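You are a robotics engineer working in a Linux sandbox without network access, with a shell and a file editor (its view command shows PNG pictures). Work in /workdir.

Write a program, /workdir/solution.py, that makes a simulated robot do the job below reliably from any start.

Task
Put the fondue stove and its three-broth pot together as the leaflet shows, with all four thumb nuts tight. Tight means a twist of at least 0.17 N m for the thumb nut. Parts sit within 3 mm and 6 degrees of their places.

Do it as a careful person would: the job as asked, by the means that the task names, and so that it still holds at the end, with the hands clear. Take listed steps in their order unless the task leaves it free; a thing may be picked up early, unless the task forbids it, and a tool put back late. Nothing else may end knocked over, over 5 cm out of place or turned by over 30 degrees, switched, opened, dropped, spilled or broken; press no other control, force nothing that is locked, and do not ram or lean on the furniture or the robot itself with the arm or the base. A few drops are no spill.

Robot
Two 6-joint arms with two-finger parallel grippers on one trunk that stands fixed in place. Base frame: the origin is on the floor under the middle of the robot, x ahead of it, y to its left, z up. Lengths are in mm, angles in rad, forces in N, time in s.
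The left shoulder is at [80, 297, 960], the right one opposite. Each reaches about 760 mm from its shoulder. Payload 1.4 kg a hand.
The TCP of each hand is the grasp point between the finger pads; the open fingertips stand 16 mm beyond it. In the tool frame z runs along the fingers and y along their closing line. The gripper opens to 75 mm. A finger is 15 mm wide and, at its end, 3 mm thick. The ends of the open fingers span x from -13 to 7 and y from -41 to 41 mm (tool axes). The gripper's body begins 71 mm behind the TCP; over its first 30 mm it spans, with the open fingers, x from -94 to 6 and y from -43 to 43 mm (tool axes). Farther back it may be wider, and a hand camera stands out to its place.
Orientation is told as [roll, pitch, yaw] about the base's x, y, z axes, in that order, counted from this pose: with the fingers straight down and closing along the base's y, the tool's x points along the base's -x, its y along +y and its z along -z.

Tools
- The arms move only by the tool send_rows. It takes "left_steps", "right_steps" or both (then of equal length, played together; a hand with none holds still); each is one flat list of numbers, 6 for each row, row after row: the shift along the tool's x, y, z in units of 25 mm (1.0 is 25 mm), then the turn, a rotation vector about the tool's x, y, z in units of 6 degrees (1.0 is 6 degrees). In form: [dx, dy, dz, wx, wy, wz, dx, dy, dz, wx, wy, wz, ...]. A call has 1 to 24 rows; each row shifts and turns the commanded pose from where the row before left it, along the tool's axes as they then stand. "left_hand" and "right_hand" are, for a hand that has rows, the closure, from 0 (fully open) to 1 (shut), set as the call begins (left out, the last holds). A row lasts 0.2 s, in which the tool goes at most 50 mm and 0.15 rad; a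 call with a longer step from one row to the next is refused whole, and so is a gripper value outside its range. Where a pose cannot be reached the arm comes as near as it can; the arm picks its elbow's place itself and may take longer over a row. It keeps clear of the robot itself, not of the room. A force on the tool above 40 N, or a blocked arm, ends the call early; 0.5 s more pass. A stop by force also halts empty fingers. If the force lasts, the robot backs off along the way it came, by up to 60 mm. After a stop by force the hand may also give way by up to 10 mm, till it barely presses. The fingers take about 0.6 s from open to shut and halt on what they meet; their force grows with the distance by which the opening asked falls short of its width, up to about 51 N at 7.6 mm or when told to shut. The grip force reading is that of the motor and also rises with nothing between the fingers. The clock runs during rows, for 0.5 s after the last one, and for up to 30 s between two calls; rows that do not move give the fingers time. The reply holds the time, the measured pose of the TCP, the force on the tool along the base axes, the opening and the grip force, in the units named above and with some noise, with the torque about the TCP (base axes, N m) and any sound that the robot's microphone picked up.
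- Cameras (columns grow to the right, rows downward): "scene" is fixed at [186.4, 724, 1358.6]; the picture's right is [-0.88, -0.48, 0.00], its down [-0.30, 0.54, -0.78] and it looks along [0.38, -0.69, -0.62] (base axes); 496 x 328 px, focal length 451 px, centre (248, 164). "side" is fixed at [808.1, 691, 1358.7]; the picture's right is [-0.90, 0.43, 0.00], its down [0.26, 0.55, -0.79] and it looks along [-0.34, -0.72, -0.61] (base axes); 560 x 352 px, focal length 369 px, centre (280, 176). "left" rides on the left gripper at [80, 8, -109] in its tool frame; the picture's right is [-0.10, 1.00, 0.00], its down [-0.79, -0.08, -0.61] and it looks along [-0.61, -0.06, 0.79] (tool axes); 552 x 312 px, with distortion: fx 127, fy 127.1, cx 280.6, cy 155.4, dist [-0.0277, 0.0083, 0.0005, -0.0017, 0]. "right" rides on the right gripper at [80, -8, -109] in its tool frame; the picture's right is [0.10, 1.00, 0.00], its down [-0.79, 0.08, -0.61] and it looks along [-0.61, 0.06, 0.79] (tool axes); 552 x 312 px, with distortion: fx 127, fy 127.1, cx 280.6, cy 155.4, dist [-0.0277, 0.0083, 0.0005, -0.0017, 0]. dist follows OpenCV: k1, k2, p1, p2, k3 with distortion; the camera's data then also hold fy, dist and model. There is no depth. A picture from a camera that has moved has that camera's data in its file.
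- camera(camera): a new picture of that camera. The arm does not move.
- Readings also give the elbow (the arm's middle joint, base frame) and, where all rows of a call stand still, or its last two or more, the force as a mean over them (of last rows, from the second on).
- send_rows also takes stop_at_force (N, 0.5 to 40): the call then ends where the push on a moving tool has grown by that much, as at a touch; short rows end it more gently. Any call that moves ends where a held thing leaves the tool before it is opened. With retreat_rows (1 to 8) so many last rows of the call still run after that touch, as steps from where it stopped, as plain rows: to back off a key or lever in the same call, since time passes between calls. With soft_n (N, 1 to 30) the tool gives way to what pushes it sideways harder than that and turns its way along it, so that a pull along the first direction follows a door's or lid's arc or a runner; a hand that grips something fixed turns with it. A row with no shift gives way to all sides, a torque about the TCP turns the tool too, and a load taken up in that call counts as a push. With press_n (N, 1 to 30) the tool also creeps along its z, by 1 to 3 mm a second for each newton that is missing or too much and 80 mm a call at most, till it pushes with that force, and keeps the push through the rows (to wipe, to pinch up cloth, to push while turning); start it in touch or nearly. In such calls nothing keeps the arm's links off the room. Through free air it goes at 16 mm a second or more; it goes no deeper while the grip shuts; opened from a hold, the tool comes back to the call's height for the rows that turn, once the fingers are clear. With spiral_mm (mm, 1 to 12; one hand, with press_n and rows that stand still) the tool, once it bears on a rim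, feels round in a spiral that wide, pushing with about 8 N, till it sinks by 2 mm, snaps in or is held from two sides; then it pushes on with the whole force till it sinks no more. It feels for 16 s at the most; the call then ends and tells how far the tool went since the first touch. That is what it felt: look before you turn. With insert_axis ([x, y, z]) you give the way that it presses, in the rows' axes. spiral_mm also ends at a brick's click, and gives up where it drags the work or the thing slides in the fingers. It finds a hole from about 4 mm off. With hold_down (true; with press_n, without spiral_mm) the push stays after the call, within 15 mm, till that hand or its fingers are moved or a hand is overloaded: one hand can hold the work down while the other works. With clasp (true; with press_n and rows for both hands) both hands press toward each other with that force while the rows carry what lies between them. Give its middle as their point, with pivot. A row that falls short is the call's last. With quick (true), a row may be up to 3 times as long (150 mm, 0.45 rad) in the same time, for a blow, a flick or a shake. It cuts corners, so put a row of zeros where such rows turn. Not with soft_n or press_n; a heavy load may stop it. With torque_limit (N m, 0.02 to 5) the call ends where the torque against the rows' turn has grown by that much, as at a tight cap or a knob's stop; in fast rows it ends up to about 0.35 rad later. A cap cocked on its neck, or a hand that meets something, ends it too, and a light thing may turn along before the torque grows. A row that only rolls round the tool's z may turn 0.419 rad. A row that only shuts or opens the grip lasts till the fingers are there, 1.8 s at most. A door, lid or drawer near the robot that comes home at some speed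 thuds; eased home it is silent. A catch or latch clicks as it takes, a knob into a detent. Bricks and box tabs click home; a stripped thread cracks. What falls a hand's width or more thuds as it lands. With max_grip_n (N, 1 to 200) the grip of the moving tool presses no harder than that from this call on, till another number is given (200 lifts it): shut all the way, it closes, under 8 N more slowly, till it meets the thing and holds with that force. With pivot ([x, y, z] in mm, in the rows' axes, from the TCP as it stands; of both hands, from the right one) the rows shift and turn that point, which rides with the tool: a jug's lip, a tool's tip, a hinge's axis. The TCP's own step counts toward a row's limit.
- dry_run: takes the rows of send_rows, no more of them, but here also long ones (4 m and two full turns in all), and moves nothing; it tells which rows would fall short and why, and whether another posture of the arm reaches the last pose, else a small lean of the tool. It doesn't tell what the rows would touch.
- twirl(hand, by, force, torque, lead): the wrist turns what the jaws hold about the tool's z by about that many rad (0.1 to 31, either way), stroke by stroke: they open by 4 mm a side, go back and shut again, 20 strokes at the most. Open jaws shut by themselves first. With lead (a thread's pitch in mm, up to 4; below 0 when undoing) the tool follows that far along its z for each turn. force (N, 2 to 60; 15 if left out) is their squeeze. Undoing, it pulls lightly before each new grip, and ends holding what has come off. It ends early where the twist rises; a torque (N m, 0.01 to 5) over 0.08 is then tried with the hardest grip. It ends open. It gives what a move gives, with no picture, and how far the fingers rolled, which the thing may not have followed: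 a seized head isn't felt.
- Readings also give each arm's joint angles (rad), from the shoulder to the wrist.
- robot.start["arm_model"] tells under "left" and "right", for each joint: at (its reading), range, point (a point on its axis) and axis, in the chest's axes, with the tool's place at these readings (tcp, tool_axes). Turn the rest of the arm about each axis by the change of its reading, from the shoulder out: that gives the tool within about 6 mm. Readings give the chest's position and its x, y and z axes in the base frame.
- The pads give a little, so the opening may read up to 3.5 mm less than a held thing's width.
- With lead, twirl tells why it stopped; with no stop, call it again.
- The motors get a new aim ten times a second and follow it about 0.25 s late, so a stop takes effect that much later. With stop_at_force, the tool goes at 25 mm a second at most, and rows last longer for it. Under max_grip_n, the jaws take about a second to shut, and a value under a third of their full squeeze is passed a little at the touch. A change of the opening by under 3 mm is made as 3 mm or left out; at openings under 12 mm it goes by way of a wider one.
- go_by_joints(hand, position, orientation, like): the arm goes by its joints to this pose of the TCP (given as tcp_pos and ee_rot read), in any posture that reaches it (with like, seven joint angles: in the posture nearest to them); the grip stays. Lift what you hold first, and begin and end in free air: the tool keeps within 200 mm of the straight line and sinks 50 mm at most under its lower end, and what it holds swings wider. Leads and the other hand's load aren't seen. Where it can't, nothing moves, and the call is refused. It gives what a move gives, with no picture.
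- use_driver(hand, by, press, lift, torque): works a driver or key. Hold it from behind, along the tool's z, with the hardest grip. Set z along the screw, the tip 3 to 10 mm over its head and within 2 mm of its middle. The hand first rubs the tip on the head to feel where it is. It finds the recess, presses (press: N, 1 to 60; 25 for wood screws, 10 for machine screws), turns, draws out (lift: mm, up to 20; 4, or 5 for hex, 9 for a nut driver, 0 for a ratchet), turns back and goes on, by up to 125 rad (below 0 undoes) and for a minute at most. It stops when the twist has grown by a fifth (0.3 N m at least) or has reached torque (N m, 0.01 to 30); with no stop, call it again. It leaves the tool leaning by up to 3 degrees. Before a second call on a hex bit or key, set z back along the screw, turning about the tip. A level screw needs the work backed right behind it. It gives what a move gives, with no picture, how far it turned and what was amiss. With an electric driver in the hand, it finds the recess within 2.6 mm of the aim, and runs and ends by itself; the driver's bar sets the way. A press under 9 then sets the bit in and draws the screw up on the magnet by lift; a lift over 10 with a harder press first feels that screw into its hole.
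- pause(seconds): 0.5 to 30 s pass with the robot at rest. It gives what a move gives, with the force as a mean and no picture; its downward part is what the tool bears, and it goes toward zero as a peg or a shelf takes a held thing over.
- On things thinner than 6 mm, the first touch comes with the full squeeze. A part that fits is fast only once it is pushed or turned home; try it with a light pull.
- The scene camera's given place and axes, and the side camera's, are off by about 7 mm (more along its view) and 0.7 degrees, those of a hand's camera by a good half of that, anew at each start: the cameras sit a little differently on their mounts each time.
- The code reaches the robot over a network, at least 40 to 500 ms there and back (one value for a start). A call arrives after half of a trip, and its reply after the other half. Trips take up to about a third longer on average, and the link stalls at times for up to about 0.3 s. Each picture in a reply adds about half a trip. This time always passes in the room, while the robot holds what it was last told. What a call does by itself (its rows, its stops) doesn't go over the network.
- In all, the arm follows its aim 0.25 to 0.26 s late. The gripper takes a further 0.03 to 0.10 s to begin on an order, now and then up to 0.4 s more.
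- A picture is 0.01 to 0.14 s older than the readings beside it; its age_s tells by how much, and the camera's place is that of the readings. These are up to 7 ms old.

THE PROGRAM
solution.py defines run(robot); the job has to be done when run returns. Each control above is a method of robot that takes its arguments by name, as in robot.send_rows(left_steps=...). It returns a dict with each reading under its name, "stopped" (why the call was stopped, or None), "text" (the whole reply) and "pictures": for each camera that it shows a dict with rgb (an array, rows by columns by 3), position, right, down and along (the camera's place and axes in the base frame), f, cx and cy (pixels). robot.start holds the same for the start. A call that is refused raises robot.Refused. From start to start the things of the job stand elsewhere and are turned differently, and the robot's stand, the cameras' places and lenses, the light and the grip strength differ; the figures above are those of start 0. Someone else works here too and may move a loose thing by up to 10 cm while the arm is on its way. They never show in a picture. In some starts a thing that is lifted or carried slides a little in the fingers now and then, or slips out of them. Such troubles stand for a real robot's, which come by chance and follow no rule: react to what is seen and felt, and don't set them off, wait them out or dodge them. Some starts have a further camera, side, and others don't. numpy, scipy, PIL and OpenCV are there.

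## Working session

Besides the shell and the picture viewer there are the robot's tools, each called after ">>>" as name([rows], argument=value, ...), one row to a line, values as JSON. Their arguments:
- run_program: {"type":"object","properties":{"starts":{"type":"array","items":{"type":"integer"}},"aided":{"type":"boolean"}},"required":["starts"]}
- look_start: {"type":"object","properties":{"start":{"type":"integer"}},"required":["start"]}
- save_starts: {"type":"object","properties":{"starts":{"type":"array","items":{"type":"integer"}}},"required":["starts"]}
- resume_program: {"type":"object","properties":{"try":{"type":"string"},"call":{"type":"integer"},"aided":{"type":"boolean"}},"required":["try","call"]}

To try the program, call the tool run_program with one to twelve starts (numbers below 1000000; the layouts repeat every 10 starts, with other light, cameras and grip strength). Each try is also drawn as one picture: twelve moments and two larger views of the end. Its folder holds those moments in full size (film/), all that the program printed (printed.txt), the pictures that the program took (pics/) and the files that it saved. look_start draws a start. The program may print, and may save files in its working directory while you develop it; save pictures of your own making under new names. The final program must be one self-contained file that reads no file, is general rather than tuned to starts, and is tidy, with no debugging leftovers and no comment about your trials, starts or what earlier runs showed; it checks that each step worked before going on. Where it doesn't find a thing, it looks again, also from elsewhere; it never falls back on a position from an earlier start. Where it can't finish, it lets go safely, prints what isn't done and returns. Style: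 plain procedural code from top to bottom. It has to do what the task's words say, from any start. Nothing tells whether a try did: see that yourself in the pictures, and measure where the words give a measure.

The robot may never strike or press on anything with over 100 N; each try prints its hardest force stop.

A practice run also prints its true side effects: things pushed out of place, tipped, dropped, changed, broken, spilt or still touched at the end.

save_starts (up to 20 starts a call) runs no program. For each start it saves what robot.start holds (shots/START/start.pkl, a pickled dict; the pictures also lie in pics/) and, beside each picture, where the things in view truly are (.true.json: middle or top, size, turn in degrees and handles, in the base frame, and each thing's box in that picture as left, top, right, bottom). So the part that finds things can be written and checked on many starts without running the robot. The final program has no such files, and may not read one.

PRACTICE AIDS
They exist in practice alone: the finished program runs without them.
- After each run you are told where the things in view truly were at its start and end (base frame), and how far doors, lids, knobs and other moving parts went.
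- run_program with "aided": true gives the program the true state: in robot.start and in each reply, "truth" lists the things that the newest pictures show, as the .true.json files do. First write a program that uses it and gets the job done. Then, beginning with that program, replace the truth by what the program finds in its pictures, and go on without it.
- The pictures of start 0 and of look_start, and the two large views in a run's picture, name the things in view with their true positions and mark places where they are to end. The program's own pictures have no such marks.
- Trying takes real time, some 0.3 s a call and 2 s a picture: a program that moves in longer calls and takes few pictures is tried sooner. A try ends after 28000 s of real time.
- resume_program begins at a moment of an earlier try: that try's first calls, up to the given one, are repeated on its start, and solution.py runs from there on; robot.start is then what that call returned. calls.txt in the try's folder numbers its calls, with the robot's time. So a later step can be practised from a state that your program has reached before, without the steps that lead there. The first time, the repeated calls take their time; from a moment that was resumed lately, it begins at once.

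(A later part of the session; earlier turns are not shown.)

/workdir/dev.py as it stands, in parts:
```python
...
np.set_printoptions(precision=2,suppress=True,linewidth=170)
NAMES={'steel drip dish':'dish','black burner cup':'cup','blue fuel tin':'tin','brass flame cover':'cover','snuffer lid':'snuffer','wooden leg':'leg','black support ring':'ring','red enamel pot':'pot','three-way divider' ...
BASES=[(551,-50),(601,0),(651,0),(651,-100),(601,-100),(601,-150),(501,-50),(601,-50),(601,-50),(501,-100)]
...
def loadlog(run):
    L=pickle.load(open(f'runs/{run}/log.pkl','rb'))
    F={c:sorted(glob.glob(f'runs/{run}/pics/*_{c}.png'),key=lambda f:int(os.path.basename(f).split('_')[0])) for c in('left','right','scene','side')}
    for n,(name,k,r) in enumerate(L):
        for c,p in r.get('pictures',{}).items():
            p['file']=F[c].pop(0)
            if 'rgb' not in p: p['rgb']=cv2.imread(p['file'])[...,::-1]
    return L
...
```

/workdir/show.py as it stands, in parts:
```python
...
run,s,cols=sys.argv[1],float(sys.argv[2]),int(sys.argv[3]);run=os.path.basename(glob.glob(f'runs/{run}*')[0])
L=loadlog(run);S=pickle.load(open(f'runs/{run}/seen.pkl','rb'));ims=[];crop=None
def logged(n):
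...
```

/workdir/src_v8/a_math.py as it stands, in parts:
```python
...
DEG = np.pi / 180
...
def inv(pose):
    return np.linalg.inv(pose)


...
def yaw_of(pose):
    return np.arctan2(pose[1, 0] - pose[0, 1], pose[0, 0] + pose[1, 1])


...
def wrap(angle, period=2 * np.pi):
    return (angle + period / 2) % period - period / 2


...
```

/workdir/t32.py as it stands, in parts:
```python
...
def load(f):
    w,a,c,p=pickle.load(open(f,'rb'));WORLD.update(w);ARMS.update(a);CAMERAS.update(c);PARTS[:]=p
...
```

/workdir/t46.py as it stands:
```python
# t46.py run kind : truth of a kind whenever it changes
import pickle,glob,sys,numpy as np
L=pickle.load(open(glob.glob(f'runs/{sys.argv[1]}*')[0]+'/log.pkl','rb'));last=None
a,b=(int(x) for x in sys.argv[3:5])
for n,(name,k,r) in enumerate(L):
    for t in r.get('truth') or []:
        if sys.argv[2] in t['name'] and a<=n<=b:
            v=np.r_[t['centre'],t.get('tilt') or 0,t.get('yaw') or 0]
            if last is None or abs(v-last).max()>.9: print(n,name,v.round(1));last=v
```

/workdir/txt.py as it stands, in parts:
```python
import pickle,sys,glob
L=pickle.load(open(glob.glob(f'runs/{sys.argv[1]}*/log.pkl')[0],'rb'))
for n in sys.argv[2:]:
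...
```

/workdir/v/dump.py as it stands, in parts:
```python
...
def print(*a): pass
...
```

```bash
cd /workdir && for r in 120 121; do echo == $r; awk '/fit pot/{f=1} f' runs/025_start$r/notes.txt | grep -E "pot|gauge|TROUBLE" | cut -c1-170 | head -24; done
```

```text
== 120
1230 fit pot [545.7 -51.3 840.] right cost 1.0 tilt 40 
1232   regain pot 0.78 0.64
1232  hover pot 0.66/179 [-0.6 0. 0.6]
1234   regain pot 0.77 0.65
1234  hover pot 0.65/185 [-0. -0.6 0.4]
1237   regain pot 0.65 0.64
1237  shut pot 0.53/169 [1.5 0.9 -0.7 -0.3 0.3 -0.7]
1239  lifted pot 0.57/166 [1.8 1.4 -1.5 -0.4 0.2 -0.9] 4.9 [-0.5, 0.5, -5.9]
1241  over pot 0.67/159 base 0.98/29 [0. -12. 20.9 -2.3 0. 0.4]
1247   above pot 0.70/149 [1.7 0.8 9.9 0.1 -0.1 0.]
1258   sunk pot 0.70/149 [-0.3 0.3 -7.4 -0.7 1. 0.2]
1259  probe pot 0.73/159 [0.9 -0.3 -6.4 -0.6 0.9 0.]
1260   centred pot True [0.1 0.1 1.5]
1263  left pot 0.79/152 [0.8 -0.2 1.5 0.6 0.1 -2.3] base 1.00/13 [547.3 -51.7 -0.5]
1265   gauge pot 0.74/145 [0.7 0.1]
1267   gauge pot 0.77/177 [0.6 0.2]
1270   gauge pot 0.88/186 [0.7 0.3]
1272   gauge pot 0.94/148 [0.8 0.3]
1412   gauge guard 0.65/64 [-0.1 -1.4]
1414   gauge guard 0.66/68 [-0.1 -0.8]
1417   gauge guard 0.71/70 [-0.  -0.6]
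1419   gauge guard 0.64/68 [ 0.  -0.4]
== 121
1387 fit pot [559.9 4.1 840.] right cost 1.4 tilt 45 
1389  hover pot 0.75/177 [-1.2 0.2 0.6]
1391   regain pot 0.77 0.66
1391  hover pot 0.65/175 [-0.4 -0.3 0.4]
1394   regain pot 0.77 0.66
1394  shut pot 0.65/157 [0.2 0.8 -0.1 1.4 0.3 -0.]
1396  lifted pot 0.66/148 [-0.7 1.2 0.2 2.3 0.3 0.6] 4.8 [0.1, 0.3, -5.8]
1398  over pot 0.84/135 base 1.00/27 [2. -11.6 16.8 -2.4 -0.9 -0.1]
1403   above pot 0.80/137 [0.5 -0.2 10.2 0. -0. -0.]
1415   sunk pot 0.80/137 [-0.2 -0.5 -4.8 -1. 1.2 0.]
1416  probe pot 0.76/130 [0.9 -0.6 -3.7 -1.2 1.2 -0.3]
1417   felt pot 0.76/130 [-3.2 2.7 -5.6 -1. 4.2 4.3]
1418  spiral pot 0.73/154 [0.9 2.3 -5.6 -0.5 3.3 5.4] base 0.99/24 [558.1 4.8 0.9]
1424   above pot 0.80/153 [-0.1 0.1 8.5 -0.1 -0. -0.]
1432   sunk pot 0.80/153 [2.6 1.5 -1.7 -0.3 0.4 -0.3]
1433  probe pot 0.76/156 [2.3 2.9 -0.6 -0.4 0.4 -0.8]
1434   felt pot 0.76/156 [-1.8 0.8 -8.6 -0. 0.9 1.]
1435  spiral pot 0.82/143 [0.4 0.5 -7.2 -0.2 0.4 1.3] base 0.96/29 [559.4 4.5 1.7]
1443   centred pot True [1.3 0.8 1.5] [1.6 0.3 1.8] [1.4 0.7 1.7] [1.1 1.1 1.4] [1.4 0.4 1.] [1. 0.6 1.] [1.3 0.3 0.7]
1446  left pot 0.85/150 [0.4 -0.3 1.9 0.3 -0.2 4.5] base 1.00/4 [560.3 5.5 1.9]
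1448  left pot 0.80/164 [0.1 -0. 0.8 0. -0. 3.4] base 0.92/32 [559.2 5.7 2.2]
1450   gauge pot 0.85/154 [0.7 0.3]
1452   gauge pot 0.82/183 [0.8 0.2]
1455   gauge pot 0.76/170 [0.8 0.2]
```

```bash
cd /workdir && export OMP_NUM_THREADS=1 OPENBLAS_NUM_THREADS=1 && cat > t77.py <<'E'
exec(open('dev.py').read())
for pat in sys.argv[1:]:
  for d in sorted(glob.glob(f'runs/{pat}*')):
    try: L=pickle.load(open(d+'/log.pkl','rb'));S=pickle.load(open(d+'/seen.pkl','rb'))
    except Exception: continue
    last={}
    for n,(name,k,r) in enumerate(L):
        for t in r.get('truth') or []: last[t['name']]=t
    notes=[l.split() for l in open(d+'/notes.txt')]
    def ns(kind): return [int(w[0]) for w in notes if len(w)>2 and w[1]=='left' and w[2]==kind]
    if not ns('divider') or not last: continue
    def bel(n,kind,per):
        T={k:P for k,P,*_ in S[max(j for j in S if j<=n)]['things']};return wrap((yaw_of(T[kind])-yaw_of(T['base']))/DEG-(90 if kind=='pot' else 0),per)
    Tb={k:P for k,P,*_ in S[max(S)]['things']}['base']
    g=lambda w:next(t for nm,t in last.items() if w in nm.split())
    ry=wrap(g('ring')['yaw'],90)
    print(d[5:],f"base {yaw_of(Tb)/DEG:.1f} ring {ry} pot true {wrap(g('pot')['yaw']-90-ry,180):.0f} bel {bel(ns('pot')[-1],'pot',180):.1f} {bel(ns('divider')[0]-20,'pot',180):.1f} {bel(ns('divider')[-1],'pot',180):.1f} {bel(1e6,'pot',180):.1f} | div true {wrap(g('divider')['yaw']+90-ry,120):.0f} bel {bel(ns('divider')[-1],'divider',120):.1f} {bel(1e6,'divider',120):.1f}")
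E
python t77.py 021 022 024 025; cat > t78.py <<'E'
exec(open('dev.py').read())
d=glob.glob(f'runs/{sys.argv[1]}*')[0];S=pickle.load(open(d+'/seen.pkl','rb'));L=pickle.load(open(d+'/log.pkl','rb'));prev=None
for n in sorted(S):
    T={k:P for k,P,*_ in S[n]['things']}
    if 'snuffer' not in T or T['snuffer'][2,3]<795 or T['snuffer'][2,3]>802: continue
    tr={t['name']:np.array(t['centre'][:2]) for t in L[n][2].get('truth') or []}
    cur=np.r_[[(inv(T['base'])@T[k])[1,3] for k in ('dish','cup','tin','cover','snuffer')]]
    true=[tr.get(k,[np.nan]*2)[1] for k in ('steel drip dish','black burner cup','blue fuel tin','brass flame cover','snuffer lid')]
    if prev is None or np.abs(cur-prev[0]).max()>.4 or np.nanmax(np.abs(np.subtract(true,prev[1])),initial=0)>1: print(n,cur.round(1),true,T['base'][1,3].round(1));prev=cur,true
E
python t78.py 025_start122 | head -40; grep -E "gauge cover|true up|DROP" runs/025_start122/notes.txt | cut -c1-170
```

```text
021_start51 base 1.4 ring 1.0 pot true 1 bel 1.8 1.5 1.7 1.9 | div true -1 bel -0.4 -1.9
021_start52 base -0.8 ring -1.0 pot true 1 bel 0.3 -0.1 -0.4 -0.0 | div true 0 bel 0.2 -1.4
021_start53 base 0.2 ring 1.0 pot true -1 bel 1.1 1.1 1.1 0.4 | div true 1 bel -3.0 -2.9
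021_start54 base 1.2 ring -1.0 pot true 0 bel -0.0 -0.3 -0.5 -0.5 | div true 4 bel 3.2 3.5
021_start55 base 1.0 ring 2.0 pot true -1 bel -0.0 -0.2 -0.2 -0.3 | div true 0 bel -0.0 0.0
021_start56 base 0.2 ring 0.0 pot true 1 bel 0.9 1.2 1.1 1.3 | div true 1 bel 0.4 0.5
021_start57 base -0.8 ring 0.0 pot true -2 bel -0.4 -0.8 -0.6 -0.8 | div true 0 bel 1.4 0.8
021_start58 base -0.8 ring -1.0 pot true 0 bel 0.2 -0.4 0.3 0.1 | div true -1 bel -1.0 -1.2
021_start62 base 0.0 ring -1.0 pot true 1 bel 1.9 2.0 1.0 1.1 | div true -3 bel 1.4 -0.9
021_start67 base 2.3 ring 1.0 pot true 2 bel -0.3 -0.6 -0.3 0.0 | div true 7 bel 0.8 1.0
022_start70 base -0.0 ring 0.0 pot true 3 bel 1.9 1.3 1.9 2.2 | div true 2 bel 1.0 0.9
022_start72 base 1.3 ring 0.0 pot true -1 bel -0.1 -0.3 -0.6 -0.8 | div true 0 bel 0.9 -0.1
022_start74 base 0.1 ring -2.0 pot true 4 bel 3.6 3.8 3.9 4.0 | div true 2 bel -0.8 -0.2
022_start75 base -0.4 ring 0.0 pot true -1 bel -1.4 -1.3 -1.4 -1.3 | div true 1 bel 1.0 0.9
022_start76 base -0.7 ring -1.0 pot true 0 bel 0.0 0.3 0.2 0.2 | div true 1 bel 0.3 0.1
022_start77 base -2.5 ring -2.0 pot true 1 bel 1.8 1.4 1.8 1.6 | div true -1 bel 1.1 0.8
022_start78 base -0.9 ring -1.0 pot true 2 bel 2.0 1.3 2.2 1.9 | div true 1 bel 1.0 0.9
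022_start79 base -0.8 ring 0.0 pot true 0 bel -0.2 -0.0 -0.0 -0.0 | div true 1 bel 2.2 1.5
022_start80 base -0.5 ring 0.0 pot true 0 bel 0.6 0.0 0.4 0.4 | div true 0 bel 0.8 0.4
024_start100 base -0.6 ring 0.0 pot true 0 bel 1.7 1.2 1.3 1.3 | div true 0 bel 0.7 0.5
024_start101 base 1.0 ring 0.0 pot true 3 bel 3.7 3.7 3.7 3.9 | div true 1 bel -0.1 0.6
024_start103 base 1.4 ring 1.0 pot true 0 bel 0.3 0.3 0.5 0.3 | div true 0 bel -0.1 -0.4
024_start106 base -0.9 ring -1.0 pot true -2 bel -1.8 -1.8 -1.8 -1.9 | div true 1 bel 1.0 0.8
024_start92 base -0.8 ring -2.0 pot true 1 bel 1.4 1.0 1.0 1.0 | div true -1 bel -0.3 -0.7
024_start93 base -0.2 ring -1.0 pot true 0 bel 0.8 -0.1 -0.0 -0.3 | div true 0 bel 0.2 -0.0
024_start94 base 2.9 ring 1.0 pot true 2 bel 0.8 0.8 0.7 1.0 | div true 2 bel 1.4 1.3
024_start97 base 4.8 ring 5.0 pot true -1 bel 0.8 -0.7 -0.5 -0.7 | div true -3 bel -2.3 -2.3
024_start98 base -0.6 ring -1.0 pot true -1 bel -1.0 -1.4 -1.2 -1.4 | div true 1 bel -0.1 -0.2
025_start113 base 0.7 ring 0.0 pot true 0 bel 0.5 0.3 0.4 0.3 | div true 0 bel -0.3 -0.2
025_start115 base -0.5 ring 0.0 pot true 0 bel -1.0 -0.5 -0.1 -0.1 | div true -1 bel -0.5 -0.6
025_start116 base -0.3 ring 0.0 pot true 0 bel 0.1 0.0 0.0 0.0 | div true 0 bel -0.1 0.1
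025_start117 base -1.0 ring -1.0 pot true 1 bel -0.0 0.1 0.3 0.4 | div true 0 bel -0.7 -0.7
025_start119 base -0.6 ring 0.0 pot true 0 bel -0.7 -0.8 -0.7 -0.7 | div true 1 bel 0.5 0.4
025_start120 base -0.5 ring 0.0 pot true -4 bel -2.3 -3.9 -3.8 -3.8 | div true -1 bel 0.5 -0.0
025_start121 base 1.8 ring 1.0 pot true 3 bel 3.4 3.4 3.6 3.6 | div true 0 bel -0.0 0.2
025_start122 base 0.5 ring -1.0 pot true 3 bel 2.8 2.4 2.3 2.1 | div true 0 bel -0.3 -1.3
025_start125 base 0.3 ring 1.0 pot true 0 bel 1.0 0.6 0.6 0.4 | div true 0 bel 0.9 0.6
025_start127 base 0.0 ring 1.0 pot true -3 bel -2.4 -2.4 -2.4 -2.4 | div true -1 bel 0.2 -0.1
228 [0.1 0.4 0.2 1.  1. ] [np.float64(-9.0), np.float64(-8.0), np.float64(-8.0), np.float64(-9.0), np.float64(-9.0)] 4.0
238 [0.1 0.4 0.1 0.7 1.4] [np.float64(-9.0), np.float64(-9.0), np.float64(-8.0), np.float64(-9.0), np.float64(-8.0)] 4.2
605 [0.2 0.4 0.2 0.7 1.2] [np.float64(-8.0), np.float64(-7.0), np.float64(-7.0), np.float64(-8.0), np.float64(-7.0)] 5.3
788 [0.2 0.4 0.2 0.7 1.2] [np.float64(-7.0), np.float64(-6.0), np.float64(-6.0), np.float64(-5.0), np.float64(-5.0)] 6.5
890 [0.3 0.6 0.3 0.8 1.3] [np.float64(-9.0), np.float64(-8.0), np.float64(-7.0), np.float64(-7.0), np.float64(-6.0)] 4.8
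1550 [0.4 0.8 0.3 1.1 1.7] [np.float64(-10.0), np.float64(-9.0), np.float64(-9.0), np.float64(-8.0), np.float64(-7.0)] 2.1
238   gauge cover 0.92/14 [1.6 0.7] tin 0.00/0 [0.8 0.1] snuffer 0.94/46 [0.  1.4]
240   gauge cover 0.82/17 [1.4 0.7] tin 0.00/0 [0.8 0.1] snuffer 0.85/42 [0.3 1.6]
243   gauge cover 0.87/13 [1.4 0.8] tin 0.00/0 [0.8 0.1] snuffer 0.92/33 [0.5 1.6]
245   gauge cover 0.90/12 [1.4 0.9] tin 0.00/0 [0.8 0.1] snuffer 0.89/43 [0.4 1.6]
432 DROP nut [606. 180. 804.] 4/14
784 DROP nut [630. -44. 894.] 6/10
828 DROP nut [627. -40. 894.] 6/10
1258 DROP nut [467. 28. 838.] 5/12
```

```bash
cd /workdir && export OMP_NUM_THREADS=1 OPENBLAS_NUM_THREADS=1 && cat > t79.py <<'E'
exec(open('dev.py').read())
for pat in sys.argv[1:]:
  d=glob.glob(f'runs/{pat}*')[0];S=pickle.load(open(d+'/seen.pkl','rb'));L=pickle.load(open(d+'/log.pkl','rb'))
  notes=[l.split() for l in open(d+'/notes.txt')]
  a=[int(w[0]) for w in notes if w[1:3]==['fit','pot']][-1];b=[int(w[0]) for w in notes if w[1:3]==['gauge','pot']][-1];out=[]
  for n in range(a,b+1):
    t=[t for t in L[n][2].get('truth') or [] if 'pot' in t['name']]
    tag=[w[1] for w in notes if w[0]==str(n) and w[1]!='regain']
    if n in S and t:
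        T={k:P for k,P,*_ in S[n]['things']};out.append(f"{tag[0] if tag else n} {t[0]['yaw']%180:.0f}/{yaw_of(T['pot'])/DEG%180:.1f}")
  print(pat,'; '.join(out))
E
python t79.py 025_start120 025_start121 025_start122 025_start127 024_start101 022_start74 022_start70
```

```text
025_start120 finds 91/90.7; hover 91/91.4; hover 91/91.2; shut 90/93.3; lifted 90/92.6; over 87/89.8; 1245 87/89.6; probe 86/89.7; left 86/87.1; gauge 86/85.9; gauge 86/85.9; gauge 86/85.8; gauge 86/85.8
025_start121 seen 90/91.4; hover 90/92.0; hover 90/90.4; shut 91/90.8; lifted 91/90.6; over 92/91.4; 1402 92/90.8; probe 92/91.4; spiral 97/96.3; 1421 97/96.2; 1423 93/92.1; probe 92/91.2; spiral 94/93.0; left 94/96.3; left 94/95.6; gauge 94/95.5; gauge 94/95.1; gauge 94/95.3; gauge 94/95.1
025_start122 seen 97/98.5; hover 97/97.8; hover 97/99.5; shut 93/91.5; lifted 97/95.4; over 93/91.6; 1616 92/90.2; probe 91/90.1; left 92/93.6; gauge 92/93.3; gauge 92/92.9; gauge 92/93.0; gauge 92/92.9
025_start127 seen 89/88.4; hover 89/87.6; hover 89/87.4; shut 87/85.0; lifted 86/86.6; over 92/91.2; 1326 90/89.8; probe 90/89.6; left 89/89.7; gauge 89/89.6; gauge 89/89.3; gauge 89/89.0; gauge 89/89.0; hover 89/89.7; hover 89/88.9; left 88/87.3; gauge 88/88.1; gauge 88/87.9; gauge 88/87.6; gauge 88/87.6
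024_start101 seen 90/91.3; hover 90/92.5; hover 90/90.5; shut 89/89.3; lifted 88/87.6; over 93/92.2; 1558 92/91.1; probe 91/90.6; spiral 93/92.7; left 93/95.3; left 93/95.1; gauge 93/95.1; gauge 93/94.7; gauge 93/94.8; gauge 93/94.7Traceback (most recent call last):
  File "/workdir/t79.py", line 5, in <module>
    a=[int(w[0]) for w in notes if w[1:3]==['fit','pot']][-1];b=[int(w[0]) for w in notes if w[1:3]==['gauge','pot']][-1];out=[]
                                                                ~~~~~~~~~~~~~~~~~~~~~~~~~~~~~~~~~~~~~~~~~~~~~~~~~~~~~^^^^
IndexError: list index out of range
```

```bash
cd /workdir && cat src/d_arm.py
```

```text
# ---------------------------------------------------------------- arms

JOINTS = [0, 1, 3, 4, 5, 6]
LEVER = np.array([1, 1, 1, 200, 200, 200.0])
SIDES = {"left": 1, "right": -1}
DEAD_BANDS = np.array([0.05, 0.32, 0.1, 0.65, 0.35, 0.45]) * DEG  # how far friction holds each joint back
SCATTER = np.array([0.08, 0.15, 0.3, 0.25, 0.2, 0.2]) * DEG  # how far off its forecast a joint comes to rest
WORLD = {}
ARMS = {}


def make_arm(start, name):
    model = start["arm_model"][name]
    chest = frame(start["chest position"], squared(start["chest axes"]))
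    points = apply(chest, model["point"])[JOINTS]
    axes = unit(np.array(model["axis"])[JOINTS] @ chest[:3, :3].T)
    twists = np.zeros((6, 4, 4))
    for twist, point, axis in zip(twists, points, axes):
        twist[:3, :3], twist[:3, 3] = skew(axis), np.cross(point, axis)
    at = np.array(model["at"])[JOINTS]
    return {"name": name, "points": points, "axes": axes, "joints": twists, "at": at,
            "range": np.array(model["range"])[JOINTS].T, "tool": chest @ frame(model["tcp"], squared(model["tool_axes"])),
            "angles": at.copy(), "opening": 75, "load": None, "errors": np.zeros(6), "play": np.eye(4),
            "adrift": True, "way": np.zeros(6), "sag": np.zeros(6), "sag_variance": np.full(6, (0.3 * DEG) ** 2)}


def forward(arm, angles):
    """The TCP's pose and the joints' points and axes, for one set of joint angles or many."""
    pose, points, axes = np.eye(4) * np.ones(np.shape(angles)[:-1] + (1, 1)), [], []
    for k, twist in enumerate(arm["joints"]):
        points.append(pose[..., :3, :3] @ arm["points"][k] + pose[..., :3, 3])
        axes.append(pose[..., :3, :3] @ arm["axes"][k])
        turn = (angles[..., k] - arm["at"][k])[..., None, None]
        pose = pose @ (np.eye(4) + np.sin(turn) * twist + (1 - np.cos(turn)) * twist @ twist)
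    return pose @ arm["tool"], np.stack(points, -2), np.stack(axes, -2)


def inverse(arm, poses, guess=None, rounds=25):
    """The joint angles for TCP poses, and by how many mm they miss."""
    angles = np.ones(poses.shape[:-2] + (1,)) * (arm["at"] if guess is None else guess)
    if guess is None:
        turn = bearing(poses[..., :3, 3] - 240 * poses[..., :3, 2] - arm["points"][0])
        angles[..., 0] += wrap(turn - bearing(arm["points"][3] - arm["points"][0])) * arm["axes"][0, 2]
    for _ in range(rounds):
        pose, points, axes = forward(arm, angles)
        turn = np.cross(pose[..., :3, :3], poses[..., :3, :3], axis=-2).sum(-1) / 2
        miss = np.concatenate([poses[..., :3, 3] - pose[..., :3, 3], turn], -1) * LEVER
        if norm(miss).max() < 0.005:
            break
        slopes = np.concatenate([np.cross(axes, pose[..., None, :3, 3] - points), axes], -1) * LEVER
        step = np.linalg.solve(slopes @ np.swapaxes(slopes, -1, -2) + 30 * np.eye(6), slopes @ miss[..., None])[..., 0]
        angles = np.clip(angles + step / np.maximum(1, np.abs(step).max(-1, keepdims=True) / 0.3), *arm["range"])
    return angles, norm(miss)


def tool(arm, angles=None):
    """Where the TCP truly is, as far as the pictures have told."""
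    return forward(arm, (arm["angles"] if angles is None else angles) + arm["errors"])[0] @ arm["play"]


def solve(arm, poses, guess=None):
    """The joint readings at which the TCP truly has these poses, and by how many mm they miss."""
    angles, miss = inverse(arm, poses @ inv(arm["play"]), guess)
    return angles - arm["errors"], miss


def take_readings(reply):
    WORLD["reply"] = reply
    for name, arm in ARMS.items():
        axes = Rotation.from_euler("xyz", reply[name + "_ee_rot"]).as_matrix() @ FINGERS_DOWN
        arm["angles"] = inverse(arm, frame(reply[name + "_tcp_pos"], axes), np.array(reply[name + "_joint angles"])[JOINTS])[0]
        arm["width"] = reply[name + "_gripper_width"]


def commanded(arm):
    """The pose that the robot was last told to hold. After a stop that isn't known, and a move by the joints sets it anew."""
    if arm["adrift"]:
        robot, name = WORLD["robot"], arm["name"]
        pose = forward(arm, arm["angles"] + arm["sag"])[0]
        turn = Rotation.from_matrix(pose[:3, :3] @ FINGERS_DOWN.T).as_euler("xyz")
        try:
            take_readings(robot.go_by_joints(hand=name, position=pose[:3, 3].tolist(), orientation=turn.tolist(),
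                                             like=WORLD["reply"][name + "_joint angles"]))
            arm.update(told=pose, way=np.zeros(6), adrift=False)
        except robot.Refused:
            arm["told"] = forward(arm, arm["angles"])[0]
    return arm["told"]


def send(names, **options):
    """Sends rows to the named arms and takes in the reply."""
    reply = WORLD["robot"].send_rows(**options)
    take_readings(reply)
    for name in names:
        ARMS[name]["adrift"] |= bool(reply["stopped"]) or "out of reach" in reply["text"]
    return reply


def rows_along(arm, orders):
    """The rows that command an arm to one set of joint angles after the other."""
    rows, pose = [], commanded(arm)
    for ahead in forward(arm, orders)[0]:
        step = inv(pose) @ ahead
        row = np.r_[step[:3, 3], rotvec(step)]
        row /= max(1, norm(row[:3]) / 49, norm(row[3:]) / 0.148)
        pose = pose @ frame(row[:3], rot(row[3:]))
        rows += np.r_[row[:3] / 25, row[3:] / (6 * DEG)].tolist()
    arm["told"] = pose
    return rows


def orders_for(arm, track):
    """The joint angles to command for a track: each joint has to run ahead by what its load and its friction cost."""
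    orders, steps = [], np.diff(np.vstack([arm["angles"], track]), axis=0)
    commanded(arm)
    for angles, step in zip(track, steps):
        arm["way"] = np.clip(arm["way"] + step / (0.04 * DEG), -1, 1)
        orders.append(angles + arm["sag"] + DEAD_BANDS * arm["way"])
    return np.array(orders)


def learn_sag(arm, travel):
    """Refines, after a move in free air, how far each joint sags under its load."""
    lag = inverse(arm, arm["told"], arm["angles"])[0] - arm["angles"] - arm["sag"]
    moved = np.abs(travel) > 0.15 * DEG
    surprise = lag - np.where(moved, DEAD_BANDS * arm["way"], np.clip(lag, -DEAD_BANDS, DEAD_BANDS))
    arm["sag_variance"] += (0.4 * SCATTER) ** 2 + (0.004 * norm(travel)) ** 2
    gain = arm["sag_variance"] / (arm["sag_variance"] + SCATTER ** 2)
    arm["sag"] += gain * np.clip(surprise, -2 * DEG, 2 * DEG)
    arm["sag_variance"] *= 1 - gain * moved


def holding(arm):
    return arm["load"] is not None and abs(arm["width"] - arm["held"]) < max(0.6 * arm["held"], 0.5)


def touching(arm):
    """Whether the hand presses down on something with more force than the joints' friction feigns."""
    return WORLD["reply"][arm["name"] + "_ft_force"][2] > 7


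def play(orders, opening=None, **options):
    """Commands arms through their lists of joint angles. Tells whether a limit on torque ended the move."""
    count = max(map(len, orders.values())) + 1
    for first in range(0, count, 24):
        for name, angles in orders.items():
            numbers = np.minimum(np.arange(first, min(first + 24, count)), len(angles) - 1)
            options[name + "_steps"] = rows_along(ARMS[name], angles[numbers])
            if opening is not None:
                ARMS[name]["opening"] = opening
                options[name + "_hand"] = 1 - opening / 75
        reply = send(orders, **options)
        for name in orders:
            check(not ARMS[name]["load"] or holding(ARMS[name]), f"a part slipped out of the {name} hand")
        if reply["stopped"]:
            check("torque" in reply["stopped"], reply["stopped"])
            return True
    return False


def between(poses, pace):
    """Poses along straight lines through the given ones, at most pace mm apart; a turn counts at a lever."""
    steps = []
    for start, end in zip(poses[:-1], poses[1:]):
        step = gap(end, start)
        count = int(max(norm(step[:3]), 280 * norm(step[3:])) / pace) + 1
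        steps.append(nudged(start, np.outer(np.arange(1, count + 1) / count, step)))
    return np.concatenate(steps)


def follow(tracks, free=True, **options):
    """Leads hands from where they are along tracks of joint angles; free tells that they touch nothing."""
    before = {name: ARMS[name]["angles"] for name in tracks}
    stopped = play({name: orders_for(ARMS[name], track) for name, track in tracks.items()}, **options)
    for name, angles in before.items():
        if free and not ARMS[name]["adrift"] and not touching(ARMS[name]):
            learn_sag(ARMS[name], ARMS[name]["angles"] - angles)
    return stopped


def glide(goals, pace=30, **options):
    """Moves hands, each through its list of poses."""
    return follow({name: solve(ARMS[name], between([tool(ARMS[name])] + list(poses), pace), ARMS[name]["angles"])[0]
                   for name, poses in goals.items()}, **options)


def settle(arm, goal, slack, tries=4):
    """Brings the TCP to a pose in small steps, till it is within so many mm of it; it stays above what it touches."""
    for _ in range(tries):
        if touching(arm):
            goal = shifted(goal, UP * (1.5 + max(0, gap(tool(arm), goal)[2])))
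        elif norm(gap(goal, tool(arm)) * [1, 1, 0.5, 60, 60, 60]) < slack:
            break
        glide({arm["name"]: [goal]}, pace=8)


def creep(arm, point, shift, upward=False):
    """Shifts a point that rides with the hand by a few mm, and tells how far it should have gone.

    Only the first three joints turn, as they stick least, and the shoulder turns only downward or only upward."""
    order = inverse(arm, commanded(arm), arm["angles"])[0]
    _, points, axes = forward(arm, arm["angles"] + arm["errors"])
    slopes, weights = np.cross(axes[:3], point - points[:3]), np.array([1, 1, 0.1])
    way = np.sign(slopes[1, 2]) * (1 if upward else -1)
    for _ in range(2):
        step = np.linalg.solve(slopes * weights @ slopes.T + 100 * np.eye(3), slopes * weights @ shift)
        slopes[1] *= step[1] * way >= 0
    order[:3] += step
    order[1] += (way - arm["way"][1]) * DEAD_BANDS[1]
    arm["way"][1] = way
    play({arm["name"]: order[None]})
    return step @ slopes


def feel_round(arm):
    """Lets the robot press the held part lightly on a rim and feel round in a spiral for the way in."""
    rows = {arm["name"] + "_steps": [0.0] * 12}
    send([arm["name"]], **rows, press_n=2, spiral_mm=4, insert_axis=(-tool(arm)[2, :3]).tolist())
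    arm["adrift"] = True
    check(holding(arm), f"a part slipped out of the {arm['name']} hand")


def set_jaws(arm, opening):
    arm["opening"] = opening
    send([arm["name"]], **{arm["name"] + "_steps": [0.0] * 6, arm["name"] + "_hand": 1 - opening / 75})


def connect(robot):
    WORLD.clear()
    WORLD["robot"] = robot
    for name in SIDES:
        ARMS[name] = make_arm(robot.start, name)
    take_readings(robot.start)
```

```bash
cd /workdir && export OMP_NUM_THREADS=1 OPENBLAS_NUM_THREADS=1 && cat t57.py t61.py | cut -c1-250; ls runs/025_start118/*.pkl | tr '\n' ' '; python t46.py 025_start118 tin 203 222 | tail -4; python t57.py 025_start118 432 -38 765 45 4 208 211 213 217 219 221 226 229 231 240 271 273
```

```text
# t57.py run x y z half scale n... : crops round a world point, no overlay
exec(open('dev.py').read())
run=os.path.basename(glob.glob(f'runs/{sys.argv[1]}*')[0]);P=np.array([float(x) for x in sys.argv[2:5]]);h=int(sys.argv[5]);s=float(sys.argv[6])
L=loadlog(run);S=pickle.load(open(f'runs/{run}/seen.pkl','rb'));ims=[]
for a in sys.argv[7:]:
    n=max(k for k in S if k<=int(a))
    v=make_view(next(iter(L[n][2]['pictures'].values())));v['pose']=S[n]['pose']
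    im=np.ascontiguousarray(next(iter(L[n][2]['pictures'].values()))['rgb'][...,::-1])
    u=project(v,P[None])[0].astype(int);im=cv2.copyMakeBorder(im,200,200,200,200,0)
    c=im[u[1]+200-h:u[1]+200+h,u[0]+200-h:u[0]+200+h][::-1,::-1]
    if c.shape[:2]!=(2*h,2*h): continue
    c=cv2.resize(c,None,fx=s,fy=s,interpolation=cv2.INTER_CUBIC);cv2.putText(c,str(n),(3,14),0,.5,(0,255,255));ims.append(c)
grid(ims,min(5,len(ims)))
# t61.py files: find_near on kept inputs with the present code
exec(open('dev.py').read())
def note(*a): print(*a)
for f in sys.argv[1:]:
    w,a,c,p,part,views=pickle.load(open(f,'rb'));WORLD.update(w);ARMS.update(a);CAMERAS.update(c);PARTS[:]=p
    for q in PARTS: q['shape']=SHAPES[q['kind']]
    if 'tones' not in views[0]:
        L=loadlog(f.split('/')[1])
        for v in views: u=make_view(next(iter(L[v['n']][2]['pictures'].values())));v.update(rgb=u['rgb'],tones=u['tones'])
    t0=time.time();print(f);find_near(part,views);print('   ->',middle_of(part).round(),f"lean {lean_of(pose_of(part))/DEG:.0f} support {part['support']:.2f} {time.time()-t0:.0f}s",flush=True)
runs/025_start118/fn_194.pkl runs/025_start118/fn_213.pkl runs/025_start118/fn_231.pkl runs/025_start118/fn_247.pkl runs/025_start118/fn_262.pkl runs/025_start118/fn_356.pkl runs/025_start118/fn_382.pkl runs/025_start118/fn_78.pkl runs/025_start118/log.pkl runs/025_start118/seen.pkl runs/025_start118/state_152.pkl runs/025_start118/state_17.pkl runs/025_start118/state_190.pkl 203 camera [437. -22. 793.   0. 110.]
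204 send_rows [425. -35. 765.  90.  88.]
205 go_by_joints [425. -36. 765.  90.  88.]
```

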